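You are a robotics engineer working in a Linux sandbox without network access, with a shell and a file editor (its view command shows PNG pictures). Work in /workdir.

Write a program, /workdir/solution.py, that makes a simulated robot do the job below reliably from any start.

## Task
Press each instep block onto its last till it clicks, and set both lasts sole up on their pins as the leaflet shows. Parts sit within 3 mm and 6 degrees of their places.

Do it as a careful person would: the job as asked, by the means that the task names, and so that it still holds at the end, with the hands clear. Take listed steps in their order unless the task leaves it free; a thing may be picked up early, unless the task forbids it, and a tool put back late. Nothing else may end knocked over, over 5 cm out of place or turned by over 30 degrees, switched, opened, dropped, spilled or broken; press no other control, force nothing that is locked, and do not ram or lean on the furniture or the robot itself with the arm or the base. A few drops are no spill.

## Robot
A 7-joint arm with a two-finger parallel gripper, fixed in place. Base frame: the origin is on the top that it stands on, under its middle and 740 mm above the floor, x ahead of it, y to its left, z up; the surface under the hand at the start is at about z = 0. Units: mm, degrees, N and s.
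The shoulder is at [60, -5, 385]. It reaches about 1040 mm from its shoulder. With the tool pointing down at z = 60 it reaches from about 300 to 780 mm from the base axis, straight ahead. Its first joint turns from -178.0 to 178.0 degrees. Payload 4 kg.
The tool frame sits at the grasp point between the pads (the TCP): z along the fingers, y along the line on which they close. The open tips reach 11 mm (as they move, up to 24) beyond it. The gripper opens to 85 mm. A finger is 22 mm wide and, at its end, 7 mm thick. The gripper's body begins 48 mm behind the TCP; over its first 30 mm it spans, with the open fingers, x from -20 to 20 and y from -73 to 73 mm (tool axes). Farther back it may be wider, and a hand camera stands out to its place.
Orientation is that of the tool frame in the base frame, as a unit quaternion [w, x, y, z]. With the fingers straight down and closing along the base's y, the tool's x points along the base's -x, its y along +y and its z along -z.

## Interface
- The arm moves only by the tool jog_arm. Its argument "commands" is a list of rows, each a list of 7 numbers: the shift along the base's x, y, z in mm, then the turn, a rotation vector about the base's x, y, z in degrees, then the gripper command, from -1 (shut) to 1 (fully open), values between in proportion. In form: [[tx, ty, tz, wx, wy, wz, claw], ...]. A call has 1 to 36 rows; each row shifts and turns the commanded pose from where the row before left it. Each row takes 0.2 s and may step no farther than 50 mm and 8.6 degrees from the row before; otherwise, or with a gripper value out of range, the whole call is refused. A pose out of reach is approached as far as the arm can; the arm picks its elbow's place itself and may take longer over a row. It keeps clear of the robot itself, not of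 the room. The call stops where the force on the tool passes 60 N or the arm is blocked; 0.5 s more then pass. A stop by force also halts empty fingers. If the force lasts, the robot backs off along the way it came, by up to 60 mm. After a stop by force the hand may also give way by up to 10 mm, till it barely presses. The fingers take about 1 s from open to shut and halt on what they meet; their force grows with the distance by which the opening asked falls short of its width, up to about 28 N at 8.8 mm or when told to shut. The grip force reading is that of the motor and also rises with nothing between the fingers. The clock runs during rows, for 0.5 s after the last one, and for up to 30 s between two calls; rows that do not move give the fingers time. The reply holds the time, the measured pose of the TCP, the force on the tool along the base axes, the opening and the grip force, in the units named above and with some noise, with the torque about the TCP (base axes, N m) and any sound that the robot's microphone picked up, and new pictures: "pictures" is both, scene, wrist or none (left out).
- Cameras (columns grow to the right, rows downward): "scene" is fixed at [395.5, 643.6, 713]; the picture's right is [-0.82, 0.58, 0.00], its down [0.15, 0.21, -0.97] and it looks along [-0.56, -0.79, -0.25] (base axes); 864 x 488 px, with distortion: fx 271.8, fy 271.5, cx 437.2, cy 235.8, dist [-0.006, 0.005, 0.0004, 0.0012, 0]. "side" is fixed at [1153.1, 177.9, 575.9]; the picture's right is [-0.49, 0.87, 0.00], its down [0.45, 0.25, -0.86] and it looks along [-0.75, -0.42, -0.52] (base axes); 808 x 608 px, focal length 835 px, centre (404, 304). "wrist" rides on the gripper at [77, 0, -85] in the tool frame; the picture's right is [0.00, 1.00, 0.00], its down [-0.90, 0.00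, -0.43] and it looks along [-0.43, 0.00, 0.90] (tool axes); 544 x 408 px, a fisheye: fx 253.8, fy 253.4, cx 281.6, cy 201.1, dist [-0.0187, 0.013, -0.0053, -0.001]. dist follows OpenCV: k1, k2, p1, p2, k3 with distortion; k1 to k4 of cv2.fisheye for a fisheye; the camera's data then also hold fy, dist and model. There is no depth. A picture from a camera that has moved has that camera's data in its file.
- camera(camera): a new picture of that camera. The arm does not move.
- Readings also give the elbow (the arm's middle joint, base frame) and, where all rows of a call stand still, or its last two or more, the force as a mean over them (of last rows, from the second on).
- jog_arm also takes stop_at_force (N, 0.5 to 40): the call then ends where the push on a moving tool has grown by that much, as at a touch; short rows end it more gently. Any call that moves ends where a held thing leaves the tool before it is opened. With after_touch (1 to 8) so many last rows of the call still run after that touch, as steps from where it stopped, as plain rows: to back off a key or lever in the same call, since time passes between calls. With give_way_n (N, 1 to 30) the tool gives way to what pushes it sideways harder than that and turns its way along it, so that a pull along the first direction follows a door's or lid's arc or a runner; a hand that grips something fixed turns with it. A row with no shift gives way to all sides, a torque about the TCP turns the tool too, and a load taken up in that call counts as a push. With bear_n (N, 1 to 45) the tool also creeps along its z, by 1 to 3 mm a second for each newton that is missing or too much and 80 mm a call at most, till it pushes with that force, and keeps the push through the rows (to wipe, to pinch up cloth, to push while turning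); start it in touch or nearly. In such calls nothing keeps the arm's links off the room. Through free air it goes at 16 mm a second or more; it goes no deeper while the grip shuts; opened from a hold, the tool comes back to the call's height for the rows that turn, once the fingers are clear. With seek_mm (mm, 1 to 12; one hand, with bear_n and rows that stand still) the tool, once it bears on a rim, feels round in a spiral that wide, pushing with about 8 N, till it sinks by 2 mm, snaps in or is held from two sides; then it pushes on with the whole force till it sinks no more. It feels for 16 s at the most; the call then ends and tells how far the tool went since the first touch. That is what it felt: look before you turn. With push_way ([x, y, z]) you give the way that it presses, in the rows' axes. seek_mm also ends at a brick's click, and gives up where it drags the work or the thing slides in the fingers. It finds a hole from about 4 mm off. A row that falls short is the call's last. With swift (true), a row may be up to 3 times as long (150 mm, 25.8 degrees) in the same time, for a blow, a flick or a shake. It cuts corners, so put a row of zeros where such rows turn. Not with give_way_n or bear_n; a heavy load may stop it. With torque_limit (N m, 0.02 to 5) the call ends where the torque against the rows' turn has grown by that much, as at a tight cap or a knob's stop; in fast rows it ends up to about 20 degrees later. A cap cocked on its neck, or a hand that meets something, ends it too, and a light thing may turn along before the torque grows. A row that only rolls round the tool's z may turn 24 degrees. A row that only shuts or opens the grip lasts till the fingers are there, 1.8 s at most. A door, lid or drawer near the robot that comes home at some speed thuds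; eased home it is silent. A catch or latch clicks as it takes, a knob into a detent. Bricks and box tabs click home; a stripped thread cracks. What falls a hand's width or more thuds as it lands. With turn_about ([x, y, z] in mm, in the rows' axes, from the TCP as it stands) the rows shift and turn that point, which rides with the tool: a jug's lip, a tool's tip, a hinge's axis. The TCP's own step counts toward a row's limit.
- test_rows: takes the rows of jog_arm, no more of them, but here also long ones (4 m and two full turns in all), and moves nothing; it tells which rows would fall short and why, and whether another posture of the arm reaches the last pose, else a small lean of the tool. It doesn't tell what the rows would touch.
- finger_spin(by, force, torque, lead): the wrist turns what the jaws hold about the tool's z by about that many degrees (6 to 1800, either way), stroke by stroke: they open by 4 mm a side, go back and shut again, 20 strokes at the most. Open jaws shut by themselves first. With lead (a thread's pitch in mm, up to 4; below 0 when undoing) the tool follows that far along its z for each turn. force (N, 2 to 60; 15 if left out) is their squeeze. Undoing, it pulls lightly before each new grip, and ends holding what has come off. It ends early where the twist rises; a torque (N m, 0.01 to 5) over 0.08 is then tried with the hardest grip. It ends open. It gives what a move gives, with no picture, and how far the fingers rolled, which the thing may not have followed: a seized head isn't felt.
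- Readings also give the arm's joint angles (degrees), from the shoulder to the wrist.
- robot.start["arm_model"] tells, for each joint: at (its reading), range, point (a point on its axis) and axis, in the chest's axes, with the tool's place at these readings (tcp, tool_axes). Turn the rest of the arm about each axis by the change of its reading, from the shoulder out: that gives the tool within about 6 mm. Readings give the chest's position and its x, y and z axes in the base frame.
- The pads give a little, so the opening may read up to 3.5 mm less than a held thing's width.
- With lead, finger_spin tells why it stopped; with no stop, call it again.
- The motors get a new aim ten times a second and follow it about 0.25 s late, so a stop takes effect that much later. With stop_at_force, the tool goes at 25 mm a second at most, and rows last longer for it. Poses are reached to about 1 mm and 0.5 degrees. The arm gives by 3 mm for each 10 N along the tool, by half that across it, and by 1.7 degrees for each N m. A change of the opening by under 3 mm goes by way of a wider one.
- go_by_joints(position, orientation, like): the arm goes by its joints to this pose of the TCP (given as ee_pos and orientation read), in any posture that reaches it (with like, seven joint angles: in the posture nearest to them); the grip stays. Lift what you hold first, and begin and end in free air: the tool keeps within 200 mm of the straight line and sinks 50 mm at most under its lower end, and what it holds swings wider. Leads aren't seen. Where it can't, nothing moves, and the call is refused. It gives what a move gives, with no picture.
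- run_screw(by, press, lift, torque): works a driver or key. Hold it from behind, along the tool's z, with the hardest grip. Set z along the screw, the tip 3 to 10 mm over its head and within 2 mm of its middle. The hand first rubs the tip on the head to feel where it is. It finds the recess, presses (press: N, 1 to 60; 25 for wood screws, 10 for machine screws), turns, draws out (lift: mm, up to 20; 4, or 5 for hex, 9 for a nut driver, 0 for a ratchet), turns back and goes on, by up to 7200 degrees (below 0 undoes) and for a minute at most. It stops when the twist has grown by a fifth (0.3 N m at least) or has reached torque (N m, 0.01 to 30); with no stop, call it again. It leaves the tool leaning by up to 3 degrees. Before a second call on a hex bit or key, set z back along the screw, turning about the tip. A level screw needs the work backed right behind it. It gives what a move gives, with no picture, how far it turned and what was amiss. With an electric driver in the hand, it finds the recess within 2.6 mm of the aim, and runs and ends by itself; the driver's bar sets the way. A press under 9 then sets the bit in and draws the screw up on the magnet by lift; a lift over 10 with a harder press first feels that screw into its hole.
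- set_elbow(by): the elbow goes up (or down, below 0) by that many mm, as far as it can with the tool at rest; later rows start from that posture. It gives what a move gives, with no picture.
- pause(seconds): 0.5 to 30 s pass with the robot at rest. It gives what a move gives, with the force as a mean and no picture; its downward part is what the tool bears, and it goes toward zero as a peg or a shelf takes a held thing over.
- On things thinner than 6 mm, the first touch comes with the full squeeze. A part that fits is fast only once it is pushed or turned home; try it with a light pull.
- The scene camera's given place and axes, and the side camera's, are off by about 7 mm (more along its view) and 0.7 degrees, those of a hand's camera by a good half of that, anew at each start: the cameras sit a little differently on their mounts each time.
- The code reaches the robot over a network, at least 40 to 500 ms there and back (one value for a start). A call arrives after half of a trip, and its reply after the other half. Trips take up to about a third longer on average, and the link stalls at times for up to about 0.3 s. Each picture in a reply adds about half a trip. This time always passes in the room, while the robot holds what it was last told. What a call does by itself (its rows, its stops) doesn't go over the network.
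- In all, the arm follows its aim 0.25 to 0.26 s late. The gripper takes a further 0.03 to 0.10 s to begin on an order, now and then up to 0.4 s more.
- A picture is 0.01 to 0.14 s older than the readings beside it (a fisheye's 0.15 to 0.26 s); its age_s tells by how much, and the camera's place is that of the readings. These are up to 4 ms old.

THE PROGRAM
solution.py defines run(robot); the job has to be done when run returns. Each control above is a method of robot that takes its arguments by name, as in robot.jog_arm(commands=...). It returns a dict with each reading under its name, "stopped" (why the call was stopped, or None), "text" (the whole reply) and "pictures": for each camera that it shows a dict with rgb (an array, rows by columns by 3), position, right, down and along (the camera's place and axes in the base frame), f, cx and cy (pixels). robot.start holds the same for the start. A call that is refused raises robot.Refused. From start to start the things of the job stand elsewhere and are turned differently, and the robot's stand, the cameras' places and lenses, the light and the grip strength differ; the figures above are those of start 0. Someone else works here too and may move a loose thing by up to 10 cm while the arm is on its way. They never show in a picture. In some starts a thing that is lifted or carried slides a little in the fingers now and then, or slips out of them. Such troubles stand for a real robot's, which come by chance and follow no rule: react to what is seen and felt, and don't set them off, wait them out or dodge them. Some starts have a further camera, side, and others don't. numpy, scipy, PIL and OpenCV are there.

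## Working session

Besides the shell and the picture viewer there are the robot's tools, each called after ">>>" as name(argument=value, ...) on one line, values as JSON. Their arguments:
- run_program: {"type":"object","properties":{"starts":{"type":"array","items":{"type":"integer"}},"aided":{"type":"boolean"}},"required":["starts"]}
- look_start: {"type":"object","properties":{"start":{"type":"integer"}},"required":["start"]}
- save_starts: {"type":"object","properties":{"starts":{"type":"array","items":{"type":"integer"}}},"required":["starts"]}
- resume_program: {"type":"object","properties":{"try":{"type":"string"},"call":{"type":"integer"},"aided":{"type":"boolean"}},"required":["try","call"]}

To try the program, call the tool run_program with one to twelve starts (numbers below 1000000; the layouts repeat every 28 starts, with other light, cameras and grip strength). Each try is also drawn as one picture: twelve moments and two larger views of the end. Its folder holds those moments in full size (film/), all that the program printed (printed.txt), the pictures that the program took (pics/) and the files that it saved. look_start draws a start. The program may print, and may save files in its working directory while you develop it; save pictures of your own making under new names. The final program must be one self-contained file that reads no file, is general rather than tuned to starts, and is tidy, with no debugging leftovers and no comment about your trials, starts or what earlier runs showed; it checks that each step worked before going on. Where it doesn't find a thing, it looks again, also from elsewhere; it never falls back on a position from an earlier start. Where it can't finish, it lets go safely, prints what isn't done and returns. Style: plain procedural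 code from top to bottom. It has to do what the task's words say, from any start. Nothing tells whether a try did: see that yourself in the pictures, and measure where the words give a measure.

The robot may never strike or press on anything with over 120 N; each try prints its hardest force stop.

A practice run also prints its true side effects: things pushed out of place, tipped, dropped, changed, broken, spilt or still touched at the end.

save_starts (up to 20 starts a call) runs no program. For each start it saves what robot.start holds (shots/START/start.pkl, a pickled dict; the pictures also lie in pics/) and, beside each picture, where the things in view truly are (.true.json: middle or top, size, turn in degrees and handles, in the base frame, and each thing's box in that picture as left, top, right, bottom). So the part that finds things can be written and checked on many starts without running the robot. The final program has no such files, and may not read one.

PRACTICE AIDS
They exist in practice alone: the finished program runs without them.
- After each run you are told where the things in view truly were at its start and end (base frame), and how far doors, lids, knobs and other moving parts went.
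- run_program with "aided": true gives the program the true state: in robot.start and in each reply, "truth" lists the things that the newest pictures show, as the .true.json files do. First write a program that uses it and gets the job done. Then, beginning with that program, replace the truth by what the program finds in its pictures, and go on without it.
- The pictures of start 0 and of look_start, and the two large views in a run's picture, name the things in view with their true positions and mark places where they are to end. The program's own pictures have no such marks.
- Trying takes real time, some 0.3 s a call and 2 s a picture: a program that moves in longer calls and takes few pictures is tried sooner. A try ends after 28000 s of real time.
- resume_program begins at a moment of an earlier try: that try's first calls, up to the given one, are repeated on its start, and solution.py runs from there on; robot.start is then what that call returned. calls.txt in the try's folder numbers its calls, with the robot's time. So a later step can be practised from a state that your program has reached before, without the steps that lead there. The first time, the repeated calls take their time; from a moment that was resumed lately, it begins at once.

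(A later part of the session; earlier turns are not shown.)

```bash
cd /workdir && cat src/f_find.py src/g_handle.py
```

```text
# ---------------------------------------------------------------- finding things

def blob_centres(mask):
    _, _, stats, centres = cv2.connectedComponentsWithStats(np.uint8(mask))
    return centres[1:][stats[1:, cv2.CC_STAT_AREA] >= 8]


def find_stand(views):
    """The stand's pose, guessed from a yellow and a blue label the right way apart; or None."""
    found = [(None, 0.6)]
    for view in views:
        labels = [at_height(view, cell.mount, blob_centres(view.masks[colour]), PLATE) for colour in ("yellow", "blue")]
        for left, right in product(*labels):
            if abs(norm(left - right) - 2 * PIN[1]) < 18 and norm(left - view.pose[:3, 3]) < 800:
                guess = shift(*(left + right)[:2] / 2) @ turn(Z, bearing(left - right) - 90) @ shift(x=28)
                found.append(fit([view], cell.mount, STAND, guess, LYING_FLAT))
    return max(found, key=lambda item: item[1])[0]


def find_leaflet(views):
    """The pose behind the stand at which the leaflet's foot and sides part bright paper from wood; or None."""
    def rim(margin):
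        foot = [[-95 + margin, y, max(1.8 * margin, 0)] for y in np.linspace(-190, 190, 12)]
        return np.array(foot + [[-95 + 150 * t, side * (212 - 1.5 * margin), 265 * t]
                                for side in (-1, 1) for t in np.linspace(0.05, 0.5, 6)])

    poses = np.array([cell.stand @ shift(x, y) @ turn(Z, yaw) for x in range(200, 480, 7)
                      for y in range(-240, 241, 10) for yaw in (-6, -3, 0, 3, 6)])
    paper, beside = carried(poses, rim(5)), carried(poses, rim(-5))
    contrast = 0
    for view in views:
        inside, outside = project(view, cell.mount, paper), project(view, cell.mount, beside)
        level = np.log(view.rgb.min(axis=2) + 20)
        step = np.clip(sample(level, inside) - sample(level, outside), 0, 0.35) / 0.35
        contrast = np.maximum(contrast, step * sample(view.masks["wood"], outside))
    scores = contrast.mean(axis=1)
    return poses[scores.argmax()] if scores.max() > 0.7 else None


def look_round():
    """Draw the hand in high above the bench and turn about the base till the stand and the leaflet are seen."""
    views = [look()]
    heading = bearing(tool_pose()[:3, 3] - cell.shoulder)
    for roll in np.array([-90, 90]) * np.sign(cell.reading["joint angles"][6] + 1e-3):
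        for sweep in (0, 45, -45, 90, -90):
            pose = shift(*cell.shoulder[:2]) @ turn(Z, heading + sweep) @ shift(310, 0, 430) @ turn(Z, roll) @ DOWN
            plan = choose(map_room(), [(0, [[pose]], None)])
            if plan:
                go_to(plan)
                views.append(look())
                cell.stand = find_stand(views)
                cell.leaflet = None if cell.stand is None else find_leaflet(views)
                if cell.leaflet is not None:
                    note_footprint(STAND, cell.stand)
                    note_footprint(LEAFLET, cell.leaflet)
                    return views
    raise Trouble("the stand and the leaflet were not found")


def along_bench():
    return [place(cell.stand, [70, y, 0]) for y in (330, -330)]


def survey():
    """Map the bench, learn how the camera sits on the hand, and measure the stand and the parts."""
    views = look_round()
    heading = bearing(cell.stand[:, X])
    for extra in (0, 45):
        for k, target in enumerate(along_bench()):
            views.append(look_at(target, 500, heading + extra + 90 + 180 * k))
            for side, distance, lean in ((90, 300, -30), (0, 370, 15)):
                views.append(look_at(cell.stand[:3, 3], distance, heading + extra + side + 180 * k, lean))
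        mount = calibrate(views, cell.stand[:3, 3])
        pose, support = (None, 0) if mount is None else fit(views, mount, STAND, cell.stand, LYING_FLAT, (14, 7, 3, 2))
        if support > 0.5:
            break
    else:
        raise Trouble("the stand could not be measured")
    cell.mount, cell.stand = mount, pose
    leaflet = find_leaflet(views)
    cell.leaflet = cell.leaflet if leaflet is None else leaflet
    for part in cell.parts:
        find_part(part, views[::-1], part.rests[:1])


def blinded(view, part):
    """The view without the pixels of the leaflet and of what could hide the part or be taken for it."""
    things = [(LEAFLET, cell.leaflet)]
    things += [(other.shape, tool_pose() @ inverse(cell.grip) if other is cell.held else other.pose)
               for other in cell.parts if other is not part and not other.astray
               and (other is cell.held or other.colour == part.colour)]
    covered = np.max([draw_shape(view, cell.mount, shape, pose)[0] for shape, pose in things], axis=0)
    return SimpleNamespace(**{**vars(view), "blind": view.blind | (cv2.dilate(covered, np.ones((7, 7))) > 0)})


def due(view, shape, pose, colour):
    """The pixels in which a shape should show a colour."""
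    return (draw_shape(view, cell.mount, shape, pose)[0] == PAINT[colour]) & ~view.blind


def colour_share(views, shape, pose, painted, seen):
    """Of the pixels in which a shape should show the colour painted, the share that have the colour seen."""
    pixels = np.concatenate([view.masks[seen][due(view, shape, pose, painted)] for view in views])
    return pixels.sum() / (len(pixels) + 10)


def is_genuine(part, views, pose):
    """Whether a fitted pose is on the bench, is filled by the part's colour and does not bear the other pair's."""
    own, other = part.pair.colour, {"yellow": "blue", "blue": "yellow"}[part.pair.colour]
    return (read_map(cv2.dilate(np.uint8(bench_map()[0]), disc(100)), place(pose, part.shape.middle))
            and colour_share(views, part.shape, pose, part.colour, part.colour) > 0.6
            and colour_share(views, part.shape, pose, own, own) >= colour_share(views, part.shape, pose, own, other))


def find_part(part, views, rests, floors=(0,)):
    """Find a part anywhere in the views, resting at one of the heights; tells whether it was there."""
    views, best, found = [blinded(view, part) for view in views], 0.6, None
    for floor, (k, view) in product(floors, enumerate(views)):
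        mask = view.masks[part.colour] | view.masks[part.pair.colour]
        attitudes = [shift(z=floor) @ resting(part.shape, down) for down in rests]
        for pose, support in detect([view, *views[:k], *views[k + 1:]], cell.mount, part.shape, attitudes, mask):
            trace("cand", part, pose, support)
            if support > best and is_genuine(part, views, pose):
                best, found = support, pose
        if best > 0.75:
            break
    if found is not None:
        part.pose, part.astray = found, False
        note_footprint(part.shape, found)
    return found is not None


def check_block(pair, views):
    """Make sure that a joined last still has its block; tells whether the views show enough to be sure."""
    pose, colour = pair.last.pose, pair.colour
    pixels = np.concatenate([view.masks[colour][due(view, pair.whole, pose, colour) & ~due(view, pair.bare, pose, colour)]
                             for view in (blinded(view, pair.last) for view in views)])
    trace("block", colour, pair.stage, len(pixels), pixels.sum() / (len(pixels) + 1e-9))
    if pair.stage >= JOINED and len(pixels) > 200 and pixels.mean() < 0.2:
        pair.stage, pair.last.shape = APART, pair.bare
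        lose(pair.block, middle_of(pair.last))
        raise Trouble(f"the {pair.block.name} has come off its last")
    return len(pixels) > 200


def on_pin(pair, skew=0, sag=0):
    """The pose of a last on its pin, turned by skew from its place and with its toe hanging down by sag."""
    hole = np.multiply(HOLE, [1, pair.hand, 1])
    rim = cell.stand @ shift(PIN[0], pair.hand * PIN[1], COLLAR_TOP) @ turn(Z, skew) @ shift(x=COLLAR)
    return rim @ turn(Y, sag) @ shift(x=-COLLAR) @ turn(X, 180) @ shift(*-hole)


def skew_on_pin(pair, views):
    """By how much a last on its pin is turned from its place; None if it is not seen there."""
    views = [blinded(view, pair.last) for view in views]
    fits = []
    for skew in (0, -10, 10, -22, 22, -35, 35, -50, 50):
        guess = on_pin(pair, skew, SAG)
        fits.append(fit(views, cell.mount, pair.last.shape, guess, ON_PIN, (12, 6, 3, 2, 2), guess))
        if fits[-1][1] > 0.75:
            break
    pose, support = max(fits, key=lambda item: item[1])
    skew = wrap(bearing(pose[:, X]) - bearing(cell.stand[:, X]))
    trace("check", pair.last, pose, support, skew, step_between(on_pin(pair, skew, SAG), pose))
    return skew if support > 0.6 and is_near(on_pin(pair, skew, SAG), pose, 6, 10) else None


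def search(part):
    """Look for a part from two sides at a time: where it was last seen, then all along the bench."""
    places = [] if part.pose is None else [(middle_of(part), 300), (middle_of(part), 420)]
    places += [(target, 480) for target in (cell.stand[:3, 3], *along_bench())] * 2
    for k, (target, distance) in enumerate(places):
        side = bearing(tool_pose()[:, X]) + 180 + 60 * (k > 0)
        try:
            views = [look_at(target, distance, side + 90 * n, slant) for n, slant in enumerate((-30, 15))]
        except Trouble:
            continue
        if part is part.pair.last and part.pair.stage >= JOINED and skew_on_pin(part.pair, views) is not None:
            part.pose, part.astray, part.pair.stage = on_pin(part.pair), False, MOUNTED
            raise Trouble(f"the {part.name} has dropped onto its pin")
        if find_part(part, views, part.rests, (0, PLATE, SEAT)):
            if part is part.pair.last:
                check_block(part.pair, views)
            return
    raise Trouble(f"the {part.name} was not found")


def track(part, view):
    """Measure a part again in a close view; it must still be about where it was."""
    views = [blinded(view, part)]
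    leeway = LYING_FLAT if is_upright(part, part.pose) else LYING_ANYHOW
    pose, support = fit(views, cell.mount, part.shape, part.pose, leeway, (16, 8, 4, 2, 2))
    trace("track", part, pose, support)
    if support < 0.45 or not is_near(part.pose, pose, 15, 12) or not is_genuine(part, views, pose):
        part.astray = True
        raise Trouble(f"the {part.name} is no longer where it was")
    part.pose = pose
    if part.shape is part.pair.whole:
        check_block(part.pair, [view])


def overlap(view, part, pose):
    """Pixels that have the colours which a part in that pose would show, less those that lack its main colour."""
    canvas = draw_shape(view, cell.mount, part.shape, pose)[0] * ~view.blind
    main, second = (view.masks[colour][canvas == PAINT[colour]] for colour in (part.colour, part.pair.colour))
    return float(2 * main.sum() - len(main) + second.sum())


def measure_grip(view, *other_guesses):
    """Measure how the held part really sits in the fingers; tells whether that could be seen."""
    part, tool = cell.held, tool_pose()

    def refine(guess):
        return fit([view], cell.mount, part.shape, guess, IN_HAND, (16, 8, 4, 3, 2), tool)

    def merit(item):
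        slide = step_between(cell.grip, inverse(item[0]) @ tool)
        return item[1] * overlap(view, part, item[0]) ** 3 / (1 + (slide @ slide) / 50 ** 2)

    fits = [refine(tool @ inverse(grip)) for grip in (cell.grip, *other_guesses)]
    if max(support for _, support in fits) < 0.6:
        slides = [tool @ inverse(cell.grip @ shift(x, 0, z) @ turn(Y, tilt))
                  for x, z, tilt in product(range(-16, 17, 8), range(-40, 9, 8), range(-48, 49, 8))]
        fits += map(refine, sorted(slides, key=lambda pose: overlap(view, part, pose))[-6:])
    pose, support = max(fits, key=merit)
    seen = support > 0.33 and colour_share([view], part.shape, pose, part.colour, part.colour) > 0.7
    trace("grip", part, pose, support, step_between(cell.grip, inverse(pose) @ tool), len(fits), seen)
    cell.grip, part.astray = inverse(pose) @ tool if seen else cell.grip, not seen
    return seen


def grip_has_held(view, *other_guesses):
    """Measure the grip; tells whether the part sits about as it did."""
    before = cell.grip
    if not measure_grip(view, *other_guesses):
        raise Trouble(f"the {cell.held.name} cannot be made out in the fingers")
    return is_near(before, cell.grip, 16, 20)


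# ---------------------------------------------------------------- picking up and putting down

def grip_at(x, z, lean, roll=0):
    """A grip across a part: the tool's pose in the part's frame, pointing down and by lean towards the toe."""
    return shift(x, 0, z) @ turn(Y, 180 - lean) @ turn(Z, roll)


def pick_stroke(tool):
    return [tool @ shift(z=-95), tool, shift(z=35) @ tool]


def put_stroke(tool):
    return [shift(z=35) @ tool, tool, tool @ shift(z=-80)]


def picks(pose, grips):
    return [[pick_stroke(pose @ grip)] for grip in grips]


def aim_at(part, grip, slew):
    """The tool's pose for a grip; with slew it comes askew by that angle and the closing fingers turn the part."""
    tool = part.pose @ grip
    return shift(*tool[:3, 3]) @ turn(Z, slew) @ shift(*-tool[:3, 3]) @ tool


def plan_pick(part, grips, stroke_for=None):
    """A plan for the best of the grips, each (cost, grip, slew); or None. stroke_for gives a grip's next stroke."""
    options = [(cost, [pick_stroke(aim_at(part, grip, slew))], (grip, slew)) for cost, grip, slew in grips]
    return choose(map_room(part), options, enough=4,
                  legs_for=lambda tag: [(part, tag[0], stroke_for(tag[0]))] if stroke_for else [])


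def close_on(part, grip):
    set_fingers(0)
    trace("gap", cell.reading["finger_gap"])
    if not 35 < cell.reading["finger_gap"] < 79:
        raise Trouble(f"the fingers missed the {part.name}")
    cell.held, cell.grip, part.astray = part, grip, False
    part.pair.stage = min(part.pair.stage, JOINED)


def reach_for(part, plan, grip, slew):
    """Go above a part, measure it afresh and bring the open fingers round it; gives the tool's pose."""
    set_fingers(85)
    go_to(plan)
    track(part, look())
    tool, part.astray = aim_at(part, grip, slew), True
    glide([tool @ shift(z=-60)], stop_at_force=10)
    settle_at(tool, 10, stop_at_force=10)
    return tool


def pick_up(part, plan):
    if not plan:
        raise Trouble(f"the {part.name} cannot be reached")
    grip, slew = plan.tag[:2]
    tool = reach_for(part, plan, grip, slew)
    close_on(part, grip)
    gap = cell.reading["finger_gap"]
    glide(pick_stroke(tool)[2:], 10)
    if slew:
        grip_has_held(look(), inverse(part.pose) @ tool)
    elif abs(cell.reading["finger_gap"] - gap) > 3 and not grip_has_held(look()):
        raise Trouble(f"the {part.name} slid in the fingers")


def lower_onto_bench(pose):
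    """Lower the held part to a pose on the bench, feeling its way at the end."""
    tool = pose @ cell.grip
    settle_at(shift(z=6 - min(place(tool, HAND)[:, Z].min(), 0)) @ tool, 10, stop_at_force=10)
    if not feel_down(18, 4):
        raise Trouble(f"the {cell.held.name} did not touch the bench")
    trace("touch", tool_pose()[Z, 3] - tool[Z, 3])
    cell.held.pose, cell.held.astray, cell.held = pose, True, None


def release():
    set_fingers(85)
    glide([tool_pose() @ shift(z=-80)], 8)


def set_down_anyhow():
    """Lower a held part, however it sits in the fingers, onto the nearest bare wood and let it go."""
    if cell.held:
        room, here = map_room(), tool_pose()
        spot = GRID.reshape(-1, 3)[(norm(GRID - here[:3, 3] * [1, 1, 0]) + 60 * np.maximum(room.toll, 5)).argmin()]
        way = in_between([here, shift(*(spot - here[:3, 3])[:2]) @ here], 20, 1)
        lift = 12 + read_map(room.wide, way[:, :3, 3]).max().clip(0, 150)
        glide([shift(z=lift) @ way[0], shift(z=lift) @ way[-1]], 15)
        feel_down(tool_pose()[Z, 3], 4)
        lose(cell.held, spot)
        cell.held = None
    release()


def put_down(plan):
    part, pose = cell.held, plan.tag
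    go_to(plan)
    if not measure_grip(look()):
        set_down_anyhow()
        return
    lower_onto_bench(pose)
    release()
    part.astray = not is_upright(part, pose)


def placements(room, shape, attitude, near, yaws=range(0, 360, 30)):
    """(cost, pose) for a shape in that attitude at the free and handy spots of the bench, the best first."""
    spots = GRID[::8, ::8].reshape(-1, 3)
    reach = norm(spots[:, :2] - cell.shoulder[:2])
    keep = (read_map(room.space, spots) > 45) & (reach > 280) & (reach < 700)
    costs = abs(reach - 480) / 12 + 6 * read_map(room.toll, spots) + norm((spots - near)[:, :2]) / 12
    poses = np.array([shift(*spot) @ turn(Z, yaws) @ attitude for spot in spots[keep]]).reshape(-1, 4, 4)
    free = read_map(room.space, carried(poses, shape.points[::3])).min(axis=1)
    costs = np.repeat(costs[keep], len(yaws)) + np.maximum(70 - free, 0) / 2
    return [(costs[k], poses[k]) for k in np.argsort(costs) if free[k] > 20]


def plan_put(part, grip, attitude, ways_for=lambda pose: []):
    """A plan to put down a part held in that grip where the work on it can go on; or None."""
    room = map_room(part)
    near = tool_pose()[:3, 3] if cell.held else middle_of(part)
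    return choose(room, [(cost, [put_stroke(pose @ grip), *strokes], pose)
                         for cost, pose in placements(room, part.shape, attitude, near)[:1200]
                         for strokes in ways_for(pose) or [[]]], enough=12)


def stand_off(local, *tools):
    """How far the tool must stay back to clear the bench, and a part whose points are given in its frame."""
    return max(0, (np.where(abs(local[:, X]) < 30, -43, -68) - local[:, Z]).max(),
               *((place(tool, HAND)[:, Z].min() - 2.5) / tool[Z, Z] for tool in tools))


def carrying_grips(part, attitude):
    """(cost, grip, slew) for the grips that clear the part and the bench both as it lies and in that attitude."""
    grips, holds = [], part.holds[:1] if part.pose[Z, Z] > 0.9 else part.holds
    for (k, hold), lean, roll, offset in product(enumerate(holds), range(0, 360, 5), (0, 180), (0, -6, 6)):
        grip = hold @ grip_at(0, 0, lean, roll) @ shift(x=offset)
        tools = [part.pose @ grip, attitude @ grip]
        upright = min(-tool[Z, Z] for tool in tools)
        if upright < 0.45 or abs(tools[0][Z, Y]) > 0.35:
            continue
        back = stand_off(place(inverse(grip), part.shape.points), *tools)
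        if back < 23:
            cost = 100 * (1 - upright) + 60 * k + 2 * abs(offset) + back ** 2 / 15
            grips += [(cost + 2 * abs(slew), grip @ shift(z=-back), slew) for slew in (0, -22, 22)]
    return sorted(grips, key=lambda item: item[0])


def pinches(room, part):
    """(cost, tool pose) for the pinches across a part, anywhere along it and also aslant, that the room allows."""
    points = place(part.pose, part.shape.points)
    across = min(((part.pose @ hold)[:3, Y] for hold in part.holds), key=lambda axis: round(abs(axis[Z])))
    spots = [place(part.pose, part.shape.middle)]
    spots += [] if part is part.pair.block else list(place(part.pose, part.shape.middles[[2, 4, 13, 15]]))
    for spot, slew, roll, lean, tip in product(spots, (0, -20, 20, -40, 40), (90, -90), range(-60, 61, 15), (0, -18, 18)):
        tool = shift(*spot) @ turn(Z, bearing(across) + slew + roll) @ DOWN @ turn(X, tip) @ turn(Y, lean)
        local = place(inverse(tool), points)
        back, between = stand_off(local, tool), local[abs(local[:, X]) < 14, Y]
        if back < 23 and len(between) and np.ptp(between) < 77:
            tool = tool @ shift(0, (between.min() + between.max()) / 2, -back)
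            if headroom(room.tight, np.array(pick_stroke(tool)), HAND).min() > -1:
                yield abs(lean) / 2 + abs(slew) + 2 * abs(tip) + back + norm(spot - spots[0]) / 4, tool


def slides(room, part):
    """(cost, shift) for the ways in which a part can slide to a better place without running into anything."""
    points = place(part.pose, part.shape.points[::3])
    for yaw, length in product(range(0, 360, 20), (50, 100, 150)):
        way = length * turn(Z, yaw)[:3, X]
        swept = points + np.linspace(0, 1, 8)[:, None, None] * way
        touching, toll = (read_map(room.space, swept) < 8).sum(axis=1), read_map(room.toll, swept).mean(axis=1)
        if touching.max() == touching[0] and toll[-1] < toll[0]:
            yield 15 * toll[-1], shift(*way)


def drag(part):
    """Pinch a part that cannot be lifted where it lies, and draw it over the bench; tells whether a way was found."""
    room = map_room(part)
    options = [(first + second, [[*pick_stroke(tool)[:2], slide @ tool, slide @ tool @ shift(z=-80)]], (tool, slide))
               for (first, tool), (second, slide) in product(pinches(room, part), slides(room, part))]
    plan = choose(room, options)
    if plan:
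        tool, slide = plan.tag
        trace("drag", part.name, tool[:3, 2], slide[:2, 3])
        reach_for(part, plan, inverse(part.pose) @ tool, 0)
        set_fingers(0)
        part.pose = slide @ part.pose
        jog([slide @ tool_pose()], 10, stop_at_force=15)
        release()
    return bool(plan)


def move_part(part, grips, attitude, ways_for):
    """Take a part by one of the grips and put it down in that attitude; tells whether a way was found."""
    pick = plan_pick(part, grips)
    put = pick and plan_put(part, pick.tag[0], attitude, ways_for)
    if put:
        pick_up(part, plan_pick(part, [(0, *pick.tag)], lambda grip: put_stroke(put.tag @ grip)))
        put_down(plan_put(part, cell.grip, attitude, ways_for) or put)
    return bool(put)


def move_as_it_lies(part, ways_for=lambda pose: []):
    lying = resting(part.shape, nearest_rest(part, part.pose))
    return move_part(part, carrying_grips(part, lying), lying, ways_for)


def rearrange(part, ways_for):
    """Turn a part nearer to upright if need be, or bring it to a handier place, or move a neighbour out of its way."""
    down, turning_grips = nearest_rest(part, part.pose), []
    for release in [] if ways_for(resting(part.shape, down)) else part.releases:
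        attitude = resting(part.shape, release)
        grips = carrying_grips(part, attitude) if release[Z] < down[Z] - 0.1 else []
        trace("turn", part.name, down, release, len(grips))
        if move_part(part, grips, attitude, ways_for):
            return
        turning_grips += [grip for _, grip, _ in grips[:2]]
    if move_as_it_lies(part, lambda pose: ways_for(pose) or picks(pose, turning_grips)) or drag(part):
        return
    others = [other for other in cell.parts if other is not part and other.pose is not None]
    for other in sorted(others, key=lambda other: gap_between(part, other)):
        if other.astray and gap_between(part, other) < 80:
            search(other)
        if gap_between(part, other) < 80 and move_as_it_lies(other):
            return
    part.astray = True
    raise Trouble(f"the {part.name} cannot be moved to a better place")


def make_ready(part, ways_for):
    """See that a part is found and lies so that the arm can work on it.

    ways_for gives, for a pose of the part, lists of strokes of which the arm must manage one; none if it lies wrong.
    """
    for _ in range(6):
        if part.astray:
            search(part)
        if choose(map_room(part), [(0, strokes, None) for strokes in ways_for(part.pose)]):
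            return
        rearrange(part, ways_for)
    raise Trouble(f"the {part.name} could not be stood upright within reach")


def let_go():
    """Put a held part down on the bench, and leave the hand open and clear."""
    part = cell.held
    if part and not part.astray and measure_grip(look()):
        attitude = min((resting(part.shape, down) for down in part.rests), key=lambda rest: (rest @ cell.grip)[Z, Z])
        lift = shift(z=max(0, -place(attitude @ cell.grip, HAND)[:, Z].min()))
        plan = plan_put(part, cell.grip, lift @ attitude)
        if plan:
            put_down(plan)
    if cell.held:
        set_down_anyhow()
    set_fingers(85)
    lift_clear(map_room())
```

```bash
cd /workdir && cat src/h_task.py; cat dev/mk.sh dev/logtail.py dev/res.sh dev/restail.py
```

```text
# ---------------------------------------------------------------- the job

BLOCK_GRIPS = [grip_at(-1, SEAT + 22.5, 0, roll) for roll in (0, 180)]
LIFT_GRIP = grip_at(-20, 27, -27)
PIN_GRIPS = [grip_at(-18, 13, lean) for lean in (-153, -162, -171)]
# While a last stands on its heel, the loosened fingers go this way over its toe and keep it from falling.
OVER_THE_TOE = [grip_at(25, 22, -27), grip_at(45, 18, -50), grip_at(52, 15, -90), grip_at(45, 13, -130)]


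def seat_stroke(tool):
    """It begins a little back, from where the camera sees the last past the block."""
    return [shift(z=70) @ tool @ shift(x=-40), shift(z=40) @ tool, tool]


def seat(last, sideways):
    """Lower the held block into its notch, clear of the heel, and press; tells whether it clicked home."""
    over = last.pose @ shift(5, sideways) @ cell.grip
    home = last.pose @ shift(1.1, sideways) @ cell.grip
    glide([shift(z=40) @ over])
    if not jog([shift(z=15) @ over, shift(z=12) @ home], 5, stop_at_force=8):
        settle_at(shift(z=12) @ home, 5, stop_at_force=8)
        feel_down(16, 12)
    trace("seat", heard("snap"), tool_pose()[Z, 3] - home[Z, 3], cell.reading["ft_force"])
    return last.pair.stage == JOINED


def press_on(last, block):
    """Bring the held block over its last and press it on, trying a little to either side if it does not click."""
    for sideways in (0, 0, 1.2, -1.2):
        plan = choose(map_room(last), [(0, [seat_stroke(last.pose @ cell.grip)], None)])
        if not plan:
            raise Trouble(f"the {last.name} cannot be reached")
        go_to(plan)
        view = look()
        if not grip_has_held(view):
            continue
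        track(last, view)
        if seat(last, sideways):
            return
        glide([shift(z=45) @ tool_pose()], 8)
    raise Trouble(f"the {block.name} did not click")


def join(pair):
    """Press a block onto its last till it clicks."""
    last, block = pair.last, pair.block
    for part in (last, block):
        if part.astray:
            search(part)
    if lies_on(block, last):
        move_as_it_lies(block)
    make_ready(last, lambda pose: [[seat_stroke(pose @ grip), pick_stroke(pose @ LIFT_GRIP)]
                                   for grip in BLOCK_GRIPS if is_upright(last, pose)])
    seats = [plan_stroke(map_room(last), seat_stroke(last.pose @ grip), NO_LOAD) for grip in BLOCK_GRIPS]
    grips = [(plan[0], grip, 0) for plan, grip in zip(seats, BLOCK_GRIPS) if plan]
    make_ready(block, lambda pose: picks(pose, [grip for _, grip, _ in grips]) if pose[Z, Z] > 0.985 else [])
    pick_up(block, plan_pick(block, grips, lambda grip: seat_stroke(last.pose @ grip)))
    press_on(last, block)
    set_fingers(70)
    glide([shift(z=80) @ tool_pose()], 10)
    track(last, look())


def pin_stroke(pair, grip):
    return [shift(z=50) @ on_pin(pair) @ grip, on_pin(pair) @ grip]


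def plan_pin(pair, grip, room):
    toe = place(inverse(grip), pair.whole.points[pair.whole.points[:, X] > -25][::3])
    return choose(room, [(0, [pin_stroke(pair, grip)], None)], toe)


def flip_stroke(standing, grip):
    return [standing @ pose for pose in (shift(x=40) @ LIFT_GRIP, LIFT_GRIP, *OVER_THE_TOE, shift(x=38) @ grip, grip,
                                         shift(x=35) @ grip)]


def turn_over(last, grips):
    """Lift an upright last, stand it on its heel, swing the hand over its toe and take it again from the sole."""
    def legs_for(tag):
        _, _, standing, grip = tag
        return [(last, LIFT_GRIP, flip_stroke(standing, grip)), (last, grip, pin_stroke(last.pair, grip))]

    room, lift = map_room(last), pick_stroke(last.pose @ LIFT_GRIP)
    near = (middle_of(last) + cell.stand[:3, 3]) / 2
    places = placements(room, last.shape, resting(last.shape, (-1, 0, 0)), near, range(0, 360, 20))
    options = [(cost + 15 * k, [lift, flip_stroke(pose, grip)], (LIFT_GRIP, 0, pose, grip))
               for cost, pose in places for k, grip in enumerate(grips)]
    plan = choose(room, options, enough=20, legs_for=legs_for)
    if not plan:
        raise Trouble(f"no room to turn the {last.name} over")
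    _, _, standing, grip = plan.tag
    pick_up(last, plan)
    go_to(choose(room, [(0, [flip_stroke(standing, grip)], plan.tag)], legs_for=lambda tag: legs_for(tag)[1:]))
    if not grip_has_held(look()):
        raise Trouble(f"the {last.name} slid in the fingers")
    lower_onto_bench(standing)
    set_fingers(74.5)
    *swing, home, lifted = flip_stroke(standing, grip)[2:]
    glide(swing, 12)
    settle_at(home, 10)
    close_on(last, grip)
    glide([lifted], 10)


def mount(pair):
    """Set a last sole up on its pin."""
    last = pair.last
    if last.astray:
        search(last)
    room = map_room(last)
    grips = [grip for grip in PIN_GRIPS if plan_pin(pair, grip, room)]
    if not grips:
        raise Trouble(f"the pin of the {last.name} cannot be reached")

    def grips_for(pose):
        return [LIFT_GRIP] if is_upright(last, pose) else grips if pose[Z, Z] < -0.8 else []

    make_ready(last, lambda pose: picks(pose, grips_for(pose)))
    if last.pose[Z, Z] > 0:
        turn_over(last, grips)
    else:
        pick_up(last, plan_pick(last, [(0, grip, 0) for grip in grips], lambda grip: pin_stroke(pair, grip)))
    for ahead, aside in ((0, 0), (0, 0), (0, 0), (2, 0), (-2, 0), (0, 2), (0, -2)):
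        plan = plan_pin(pair, cell.grip, map_room())
        if not plan:
            raise Trouble(f"the {last.name} cannot be brought to its pin")
        go_to(plan)
        if not grip_has_held(look()):
            continue
        home = on_pin(pair) @ shift(ahead, aside) @ cell.grip
        settle_at(shift(z=33) @ home, 10)
        feel_down(36, 7)
        trace("pin", tool_pose()[Z, 3] - home[Z, 3], cell.reading["ft_force"], cell.reading["wrist_torque"])
        if tool_pose()[Z, 3] < home[Z, 3] + 7:
            break
        glide([shift(z=50) @ home], 8)
    else:
        raise Trouble(f"the {last.name} did not go onto its pin")
    cell.held, last.pose, pair.stage = None, on_pin(pair), MOUNTED
    set_fingers(75)
    glide([tool_pose() @ shift(z=-90)], 10)


def press_home(pair):
    """Press the heel down with shut fingers; the height at which it stops shows that it is on the pin."""
    heel, options = place(on_pin(pair), [HOLE[X], 0, 0]), []
    for yaw, lean in product(range(0, 360, 30), (0, -15, 15, -30, 30)):
        tool = shift(*heel) @ turn(Z, yaw) @ DOWN @ turn(Y, lean) @ shift(11 * np.sign(lean), 0, -24)
        options.append((3 * abs(lean), [[shift(z=45) @ tool, shift(z=-4) @ tool]], tool))
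    plan = choose(map_room(pair.last), options)
    if not plan:
        raise Trouble(f"the heel of the {pair.last.name} cannot be reached")
    tool = plan.tag
    go_to(plan)
    set_fingers(0)
    settle_at(shift(z=14) @ tool, 10, stop_at_force=8)
    feel_down(20, 8)
    height = tool_pose()[Z, 3] - tool[Z, 3]
    trace("press", height, cell.reading["ft_force"])
    glide([shift(z=45) @ tool], 10)
    set_fingers(85)
    if height < -4:
        pair.stage, pair.last.astray = JOINED, True
    if abs(height) > 2.5:
        raise Trouble(f"the {pair.last.name} is not down on its pin")
    pair.stage = PRESSED


def check(pair):
    """See that a mounted last has its block, and turn it on its pin if its toe does not point the right way."""
    last, outside = pair.last, bearing(cell.stand[:, X]) - 90 * pair.hand
    views = [look_at(on_pin(pair)[:3, 3], 230, outside)]
    for side in (0, 30, -30, 180):
        views.append(look_at(place(on_pin(pair), last.shape.middle), 220, outside + side, -55))
        skew = skew_on_pin(pair, views)
        if skew is not None:
            last.pose = on_pin(pair, skew, SAG)
            if check_block(pair, views):
                break
    else:
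        pair.stage, last.astray = JOINED, True
        raise Trouble(f"the {last.name} is not seen on its pin")
    if abs(skew) > 1.5:
        twist(pair, skew)
        raise Trouble(f"the {last.name} sat {abs(skew):.0f} degrees askew and has been turned")
    pair.stage = DONE


def twist(pair, skew):
    """Take a mounted last by its heel and turn it about its pin to its place."""
    strokes = [pick_stroke(on_pin(pair, skew, SAG) @ grip)[:2] + [on_pin(pair, 0, SAG) @ grip @ shift(z=z) for z in (0, -80)]
               for grip in (grip_at(-45, 15, 180 + lean, roll) for lean in (0, -25, 25) for roll in (0, 180))]
    plan = choose(map_room(pair.last), [(20 * (k > 1), [stroke], stroke) for k, stroke in enumerate(strokes)])
    if not plan:
        raise Trouble(f"the {pair.last.name} cannot be turned on its pin")
    _, before, after, lifted = plan.tag
    set_fingers(78)
    go_to(plan)
    pair.stage = MOUNTED
    settle_at(before, 10, stop_at_force=10)
    set_fingers(0)
    settle_at(after, 3, stop_at_force=15)
    set_fingers(78)
    glide([lifted], 10)
    pair.last.pose = on_pin(pair)


def set_up(robot):
    model, chest = robot.start["arm_model"], np.array(robot.start["chest position"])
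    low, high = np.array(model["range"]).T
    cell.robot, cell.reading, cell.claw = robot, robot.start, 1.0
    cell.shoulder = chest + [*model["point"][0][:2], 0]
    cell.links = norm(np.diff([*model["point"][1::2], model["tcp"]], axis=0))
    cell.middle, cell.swing = (low + high) / 2, (high - low) / 2
    cell.gains, cell.mount = white_balance(robot.start["pictures"]["wrist"]), np.eye(4)
    cell.wood = np.zeros(GRID.shape[:2], bool)
    cell.stand = cell.leaflet = cell.held = cell.grip = None
    cell.pairs = [make_pair("left", 1, "yellow"), make_pair("right", -1, "blue")]
    cell.parts = [part for pair in cell.pairs for part in (pair.last, pair.block)]
    cell.pair = cell.pairs[0]       # the one being worked on


def attempt(step, *arguments):
    """Try a step; tells whether it worked, and says why if not."""
    trace("STEP", step.__name__, *(pair.colour for pair in arguments))
    try:
        step(*arguments)
    except Trouble as trouble:
        print(f"{step.__name__}: {trouble}")
        return False
    return True


def run(robot):
    set_up(robot)
    surveyed = any(attempt(survey) for _ in range(3))
    while surveyed:
        waiting = [pair for pair in cell.pairs if pair.stage < DONE and pair.failures < 60]
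        if not waiting:
            break
        cell.pair = pair = min(waiting, key=lambda pair: (pair.stage, pair.failures))
        if pair.stage < PRESSED:        # work on one pair may disturb the other, which is then checked again
            for other in cell.pairs:
                other.stage = min(other.stage, PRESSED)
        if not attempt([join, mount, press_home, check][pair.stage], pair):
            pair.failures += 1
            if not any(attempt(step) for step in (let_go, set_down_anyhow, let_go, set_down_anyhow)):
                break
    for pair in cell.pairs:
        if pair.stage < JOINED:
            print(f"Not done: the {pair.block.name} is not on the {pair.last.name}.")
        if pair.stage < DONE:
            print(f"Not done: the {pair.last.name} does not sit true on its pin.")


#!/bin/sh
# sh dev/mk.sh [final]
cd /workdir; cat src/[a-z]_*.py > solution.py; [ "$1" = final ] || cat dev/logtail.py >> solution.py; python -m py_compile solution.py && wc -l solution.py


# ---- development only: record every call
def trace(tag, *a):
    if a and hasattr(a[0], "holds"):
        part, pose, support, *rest = a; err = ""
        for t in cell.reading.get("truth") or []:
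            if t["name"] == part.name.replace("block", "instep block"):
                mid = [5.7, 1.1 * part.pair.hand, 52.6] if "block" in part.name else [0, 0, 34.3]
                err = "err %s yaw %.1f tilt %.1f/%s" % ((place(pose, mid) - t["centre"]).round(1), wrap(bearing(pose[:, X]) - t["yaw"] - 90), np.degrees(np.arccos(min(pose[Z, Z], 1))), t["tilt"])
        a = (part.name, "%.2f" % support, middle_of(SimpleNamespace(pose=pose, shape=part.shape)).round(), err, *rest)
    print("  %3d" % getattr(cell, "calls", 0), tag, *(round(float(x), 2) if isinstance(x, (float, np.floating)) else x for x in a), file=TRACE)
TRACE = None
_run = run
def run(robot):
    import pickle, time, traceback, zlib
    np.set_printoptions(precision=2, suppress=True, linewidth=170)
    global TRACE, print
    import builtins
    TRACE = open("trace.txt", "w")
    def print(*a, file=None):
        builtins.print(*a, file=TRACE)
        if file is None: builtins.print(*a)
    log = [("start", {}, robot.start)]; states = {}
    class Proxy:
        start, Refused = robot.start, robot.Refused
        def __getattr__(self, name):
            def call(**k):
                try: r = getattr(robot, name)(**k)
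                except robot.Refused as e:
                    log.append((name, k, str(e))); raise
                log.append((name, k, r)); cell.calls = len(log) - 1
                states[cell.calls] = dict(mount=cell.mount, stand=cell.stand, leaflet=cell.leaflet, grip=cell.grip, claw=cell.claw, held=cell.held and cell.held.name,
                    parts=[(p.pose, p.astray) for p in cell.parts], stages=[p.stage for p in cell.pairs])
                if r["stopped"] or "heard" in r["text"]: trace("--", name, r["stopped"], [l for l in r["text"].splitlines() if l.startswith("heard")], r["finger_gap"])
                return r
            return call
    t = time.process_time()
    try: _run(Proxy())
    except Exception: print(traceback.format_exc())
    finally:
        pickle.dump(log, open("log.pkl", "wb")); pickle.dump((states, cell.wood), open("states.pkl", "wb"))
        print("calls", len(log) - 1, "pics", sum(1 for _, k, _ in log if k.get("pictures")), "cpu %.0f" % (time.process_time() - t), "sim", cell.reading["time_s"])
        TRACE.close()
#!/bin/sh
# res.sh RUN START CALL [extra.py]: build a solution that takes up the state of that try at that call
cd /workdir; sh dev/mk.sh >/dev/null
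cat >> solution.py <<F
RUN, START, CALL = $1, $2, $3
F
cat dev/restail.py $4 >> solution.py; python -m py_compile solution.py
import pickle, glob
_set_up = set_up
def set_up(robot):
    d = glob.glob(f"/workdir/runs/{RUN:03d}_start{START}")[0]
    log = pickle.load(open(d + "/log.pkl", "rb"))
    _set_up(SimpleNamespace(start=log[0][2])); cell.robot, cell.reading = robot, robot.start
    S, cell.wood = pickle.load(open(d + "/states.pkl", "rb")); s = S[CALL]
    for key in ('mount','stand','leaflet','grip','claw'): setattr(cell,key,s[key])
    for p,(pose,astray) in zip(cell.parts,s['parts']):
        p.pose,p.astray=pose,astray
        if p.name==s['held']: cell.held=p
    for p,st in zip(cell.pairs,s['stages']): p.stage=st; p.last.shape=p.whole if st>=JOINED else p.bare
    tweak()
def tweak(): pass
def survey(): pass
```

```bash
cd /workdir && sh dev/mk.sh && cat dev/tr.sh dev/fk.sh && cat dev/mc.py dev/mcr.py dev/mcv.py
```

```text
1767 solution.py
#!/bin/sh
# last run's trace, short
cd /workdir; d=${1:-$(ls -d runs/*/ | tail -1)}; grep -v "cand" $d/trace.txt | sed 's/stopped in row \([0-9]*\): the force.*tool got/force@\1/; s/; the commanded pose is now the measured one//' | cut -c1-${2:-165}
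#!/bin/bash
# fk.sh script starts...   (two processes)
s=$1; shift; a=(); b=(); i=0; for k in "$@"; do if (( i++ % 2 )); then b+=($k); else a+=($k); fi; done
export OMP_NUM_THREADS=1; python $s ${a[@]} > /tmp/a.txt 2>&1 & python $s ${b[@]} > /tmp/b.txt 2>&1; wait; cat /tmp/a.txt /tmp/b.txt
# random slips in the kinematic stand-in: mc.py seeds...
_argv=__import__('sys').argv; __name__='x'
src=open('/workdir/dev/fake.py').read()
exec(src.replace("def search(part):","def _search(part):"))
TRUE={}; MSG=[]; import builtins, collections, os
def true_map(skip):
    H=np.maximum(height_map(FOOT,I4),height_map(STAND,cell.stand)); L=height_map(LEAFLET,cell.leaflet); H=np.maximum(H,L)
    bench,wall=bench_map(); H=np.maximum(H,wall*2000.)
    for p in cell.parts:
        P=TRUE.get(p.name,p.pose)
        if p is not skip and P is not None and p.pair.stage<MOUNTED: H=np.maximum(H,height_map(p.shape,P))
    return H,bench
def land(part,at,z,sig=None):
    H,bench=true_map(part); last='last' in part.name
    sig=sig or ((70 if last else 50) if z>65 else 28)
    down=part.rests[R.choice(4,p=[.42,.23,.23,.12]) if last else R.choice(5,p=[.8,.04,.03,.03,.1])]
    c=at[:2]+R.normal(0,sig,2); A=turn(Z,R.uniform(0,360))@resting(part.shape,down)
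    off=np.array(sorted(product(range(-200,201,5),repeat=2),key=lambda d:d[0]**2+d[1]**2))
    for d in off:
        P=shift(*(c+d))@A
        if read_map(H,place(P,part.shape.points)).max()==0 and not (H[height_map(part.shape,P)>0]>0).any(): break
    if not read_map(bench,P[:3,3]+place(A,part.shape.middle)-A[:3,3]): raise KeyboardInterrupt('FELL OFF at %s'%c.round())
    TRUE[part.name]=P; LOG.append('SLIP')
class Slip(Fake):
    def jog_arm(s,commands,**k):
        rows=np.array(commands); w=(norm(rows[:,:3])>0.1).sum()
        if cell.held and not k.get('stop_at_force') and R.random()<P*min(w/30+.15,1)*(w>0):
            n=R.integers(1,len(rows)+1); r=Fake.jog_arm(s,commands[:n]); land(cell.held,r['ee_pos'],r['ee_pos'][2]); return {**r,'finger_gap':0}
        return Fake.jog_arm(s,commands)
    def go_by_joints(s,**k):
        r=Fake.go_by_joints(s,**k)
        if cell.held and R.random()<P/4: land(cell.held,r['ee_pos'],r['ee_pos'][2],100); return {**r,'finger_gap':0}
        return r
Fake0=Fake
def look(): return tool_pose()@CAMERA
def skew_on_pin(p,v): return None
def find_part(part,views,rests,floors):
    P=TRUE.get(part.name,part.pose); m=place(P,part.shape.middle)
    if not any((lambda l: l[2]>0.72*norm(l) and norm(l)<750)(place(inverse(v),m)) for v in views): return False
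    part.pose=TRUE.pop(part.name,part.pose); _search(part); return True
def print(*a,**k):
    if 'slipped' in a[0]: return
    MSG.append(a[0])
    if MSG.count(a[0])==3:
        pickle.dump(({k:v for k,v in vars(cell).items() if k!='robot'},dict(TRUE)),open(f'/workdir/dev/mc/{SEED}.pkl','wb'))
    if MSG.count(a[0])>=5: raise KeyboardInterrupt('STUCK '+str([(p.name,middle_of(p).round().tolist(),p.pose[2,2].round(1)) for p in cell.parts if p.pose is not None and p.pair.stage<MOUNTED and p.name in a[0]]))
os.makedirs('/workdir/dev/mc',exist_ok=True)
if _argv[0].endswith('mc.py'):
  for SEED in map(int,_argv[1:]):
    R=np.random.default_rng(SEED); P=0.4; TRUE.clear(); MSG.clear(); F=setup(SEED%28); F.__class__=Slip; t=time.time(); end='ok'
    try: run(F)
    except KeyboardInterrupt as e: end=str(e)
    builtins.print(SEED,SEED%28,end,'slips',LOG.count('SLIP'),'joints',LOG.count('JOINTS'),'drag',LOG.count('DRAG'),'unm',LOG.count('UNMOUNT'),'moves',sum(l.startswith('move') for l in LOG),'calls',F.n,dict(collections.Counter(MSG)),'%.0fs'%(time.time()-t),flush=True)
import sys; SEEDS=list(map(int,sys.argv[1:])); sys.argv=['x']
exec(open('/workdir/dev/mcv.py').read())
for SEED in SEEDS:
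    P=0; R=np.random.default_rng(0); F=mcload(SEED); MSG.clear(); t=time.time(); s=SEED; SEED=-1; end='ok'
    try: run(F)
    except KeyboardInterrupt as e: end=str(e)
    builtins.print(s,end,' '.join(LOG),dict(collections.Counter(MSG)),'%.0fs'%(time.time()-t),flush=True)
import sys; A=sys.argv[1:]; sys.argv=['x']
exec(open('/workdir/dev/mc.py').read())
def mcload(seed):
    F=setup(seed%28); C,T=pickle.load(open(f'/workdir/dev/mc/{seed}.pkl','rb')); vars(cell).update(C); TRUE.clear(); TRUE.update(T)
    old=cell.parts; oldp=cell.pairs; cur=[p is cell.pair for p in oldp].index(True)
    cell.pairs=[make_pair("left", 1, "yellow"), make_pair("right", -1, "blue")]; cell.parts=[part for pair in cell.pairs for part in (pair.last, pair.block)]
    for a,b in zip(cell.parts,old):
        a.pose,a.astray=b.pose,b.astray
        if b is cell.held: cell.held=a
    for a,b in zip(cell.pairs,oldp): a.stage=b.stage; a.last.shape=a.whole if a.stage>=JOINED else a.bare
    cell.pair=cell.pairs[cur]; F.q=np.array(cell.reading['joint angles']); return F
def topview(txt,half=520):
    H=np.zeros(GRID.shape,np.uint8); bench,wall=bench_map(); H[bench]=(120,85,60); H[wall]=(60,70,60)
    H[cv2.morphologyEx(np.uint8(bench&~cell.wood),cv2.MORPH_OPEN,disc(15))>0]=(150,0,150)
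    for s,p,c in ((FOOT,I4,(20,20,20)),(LEAFLET,cell.leaflet,(230,230,230)),(STAND,cell.stand,(100,120,140))): h=height_map(s,p); H[h>0]=c; H[(h>20)&(h<90)&(s is STAND)]=(255,255,255)
    for p in cell.parts:
        P=TRUE.get(p.name,p.pose)
        if P is not None: h=height_map(p.shape,P); H[h>0]=np.outer(.4+.6*h[h>0]/h.max(),{'green':(0,230,0),'yellow':(255,230,0),'blue':(40,90,255)}[p.colour])
    c=squares(cell.stand[:3,3]*.8); n=half//5; im=cv2.resize(np.ascontiguousarray(H[c[1]-n:c[1]+n,c[0]-n:c[0]+n][::-1]),(420,420),interpolation=cv2.INTER_NEAREST)
    cv2.putText(im,txt,(3,18),0,.6,(255,255,0),2); return im
if A and A[0]=='show':
    ims=[]
    for s in map(int,A[1:]): mcload(s); ims.append(topview(str(s)))
    sheet(ims,3)
```

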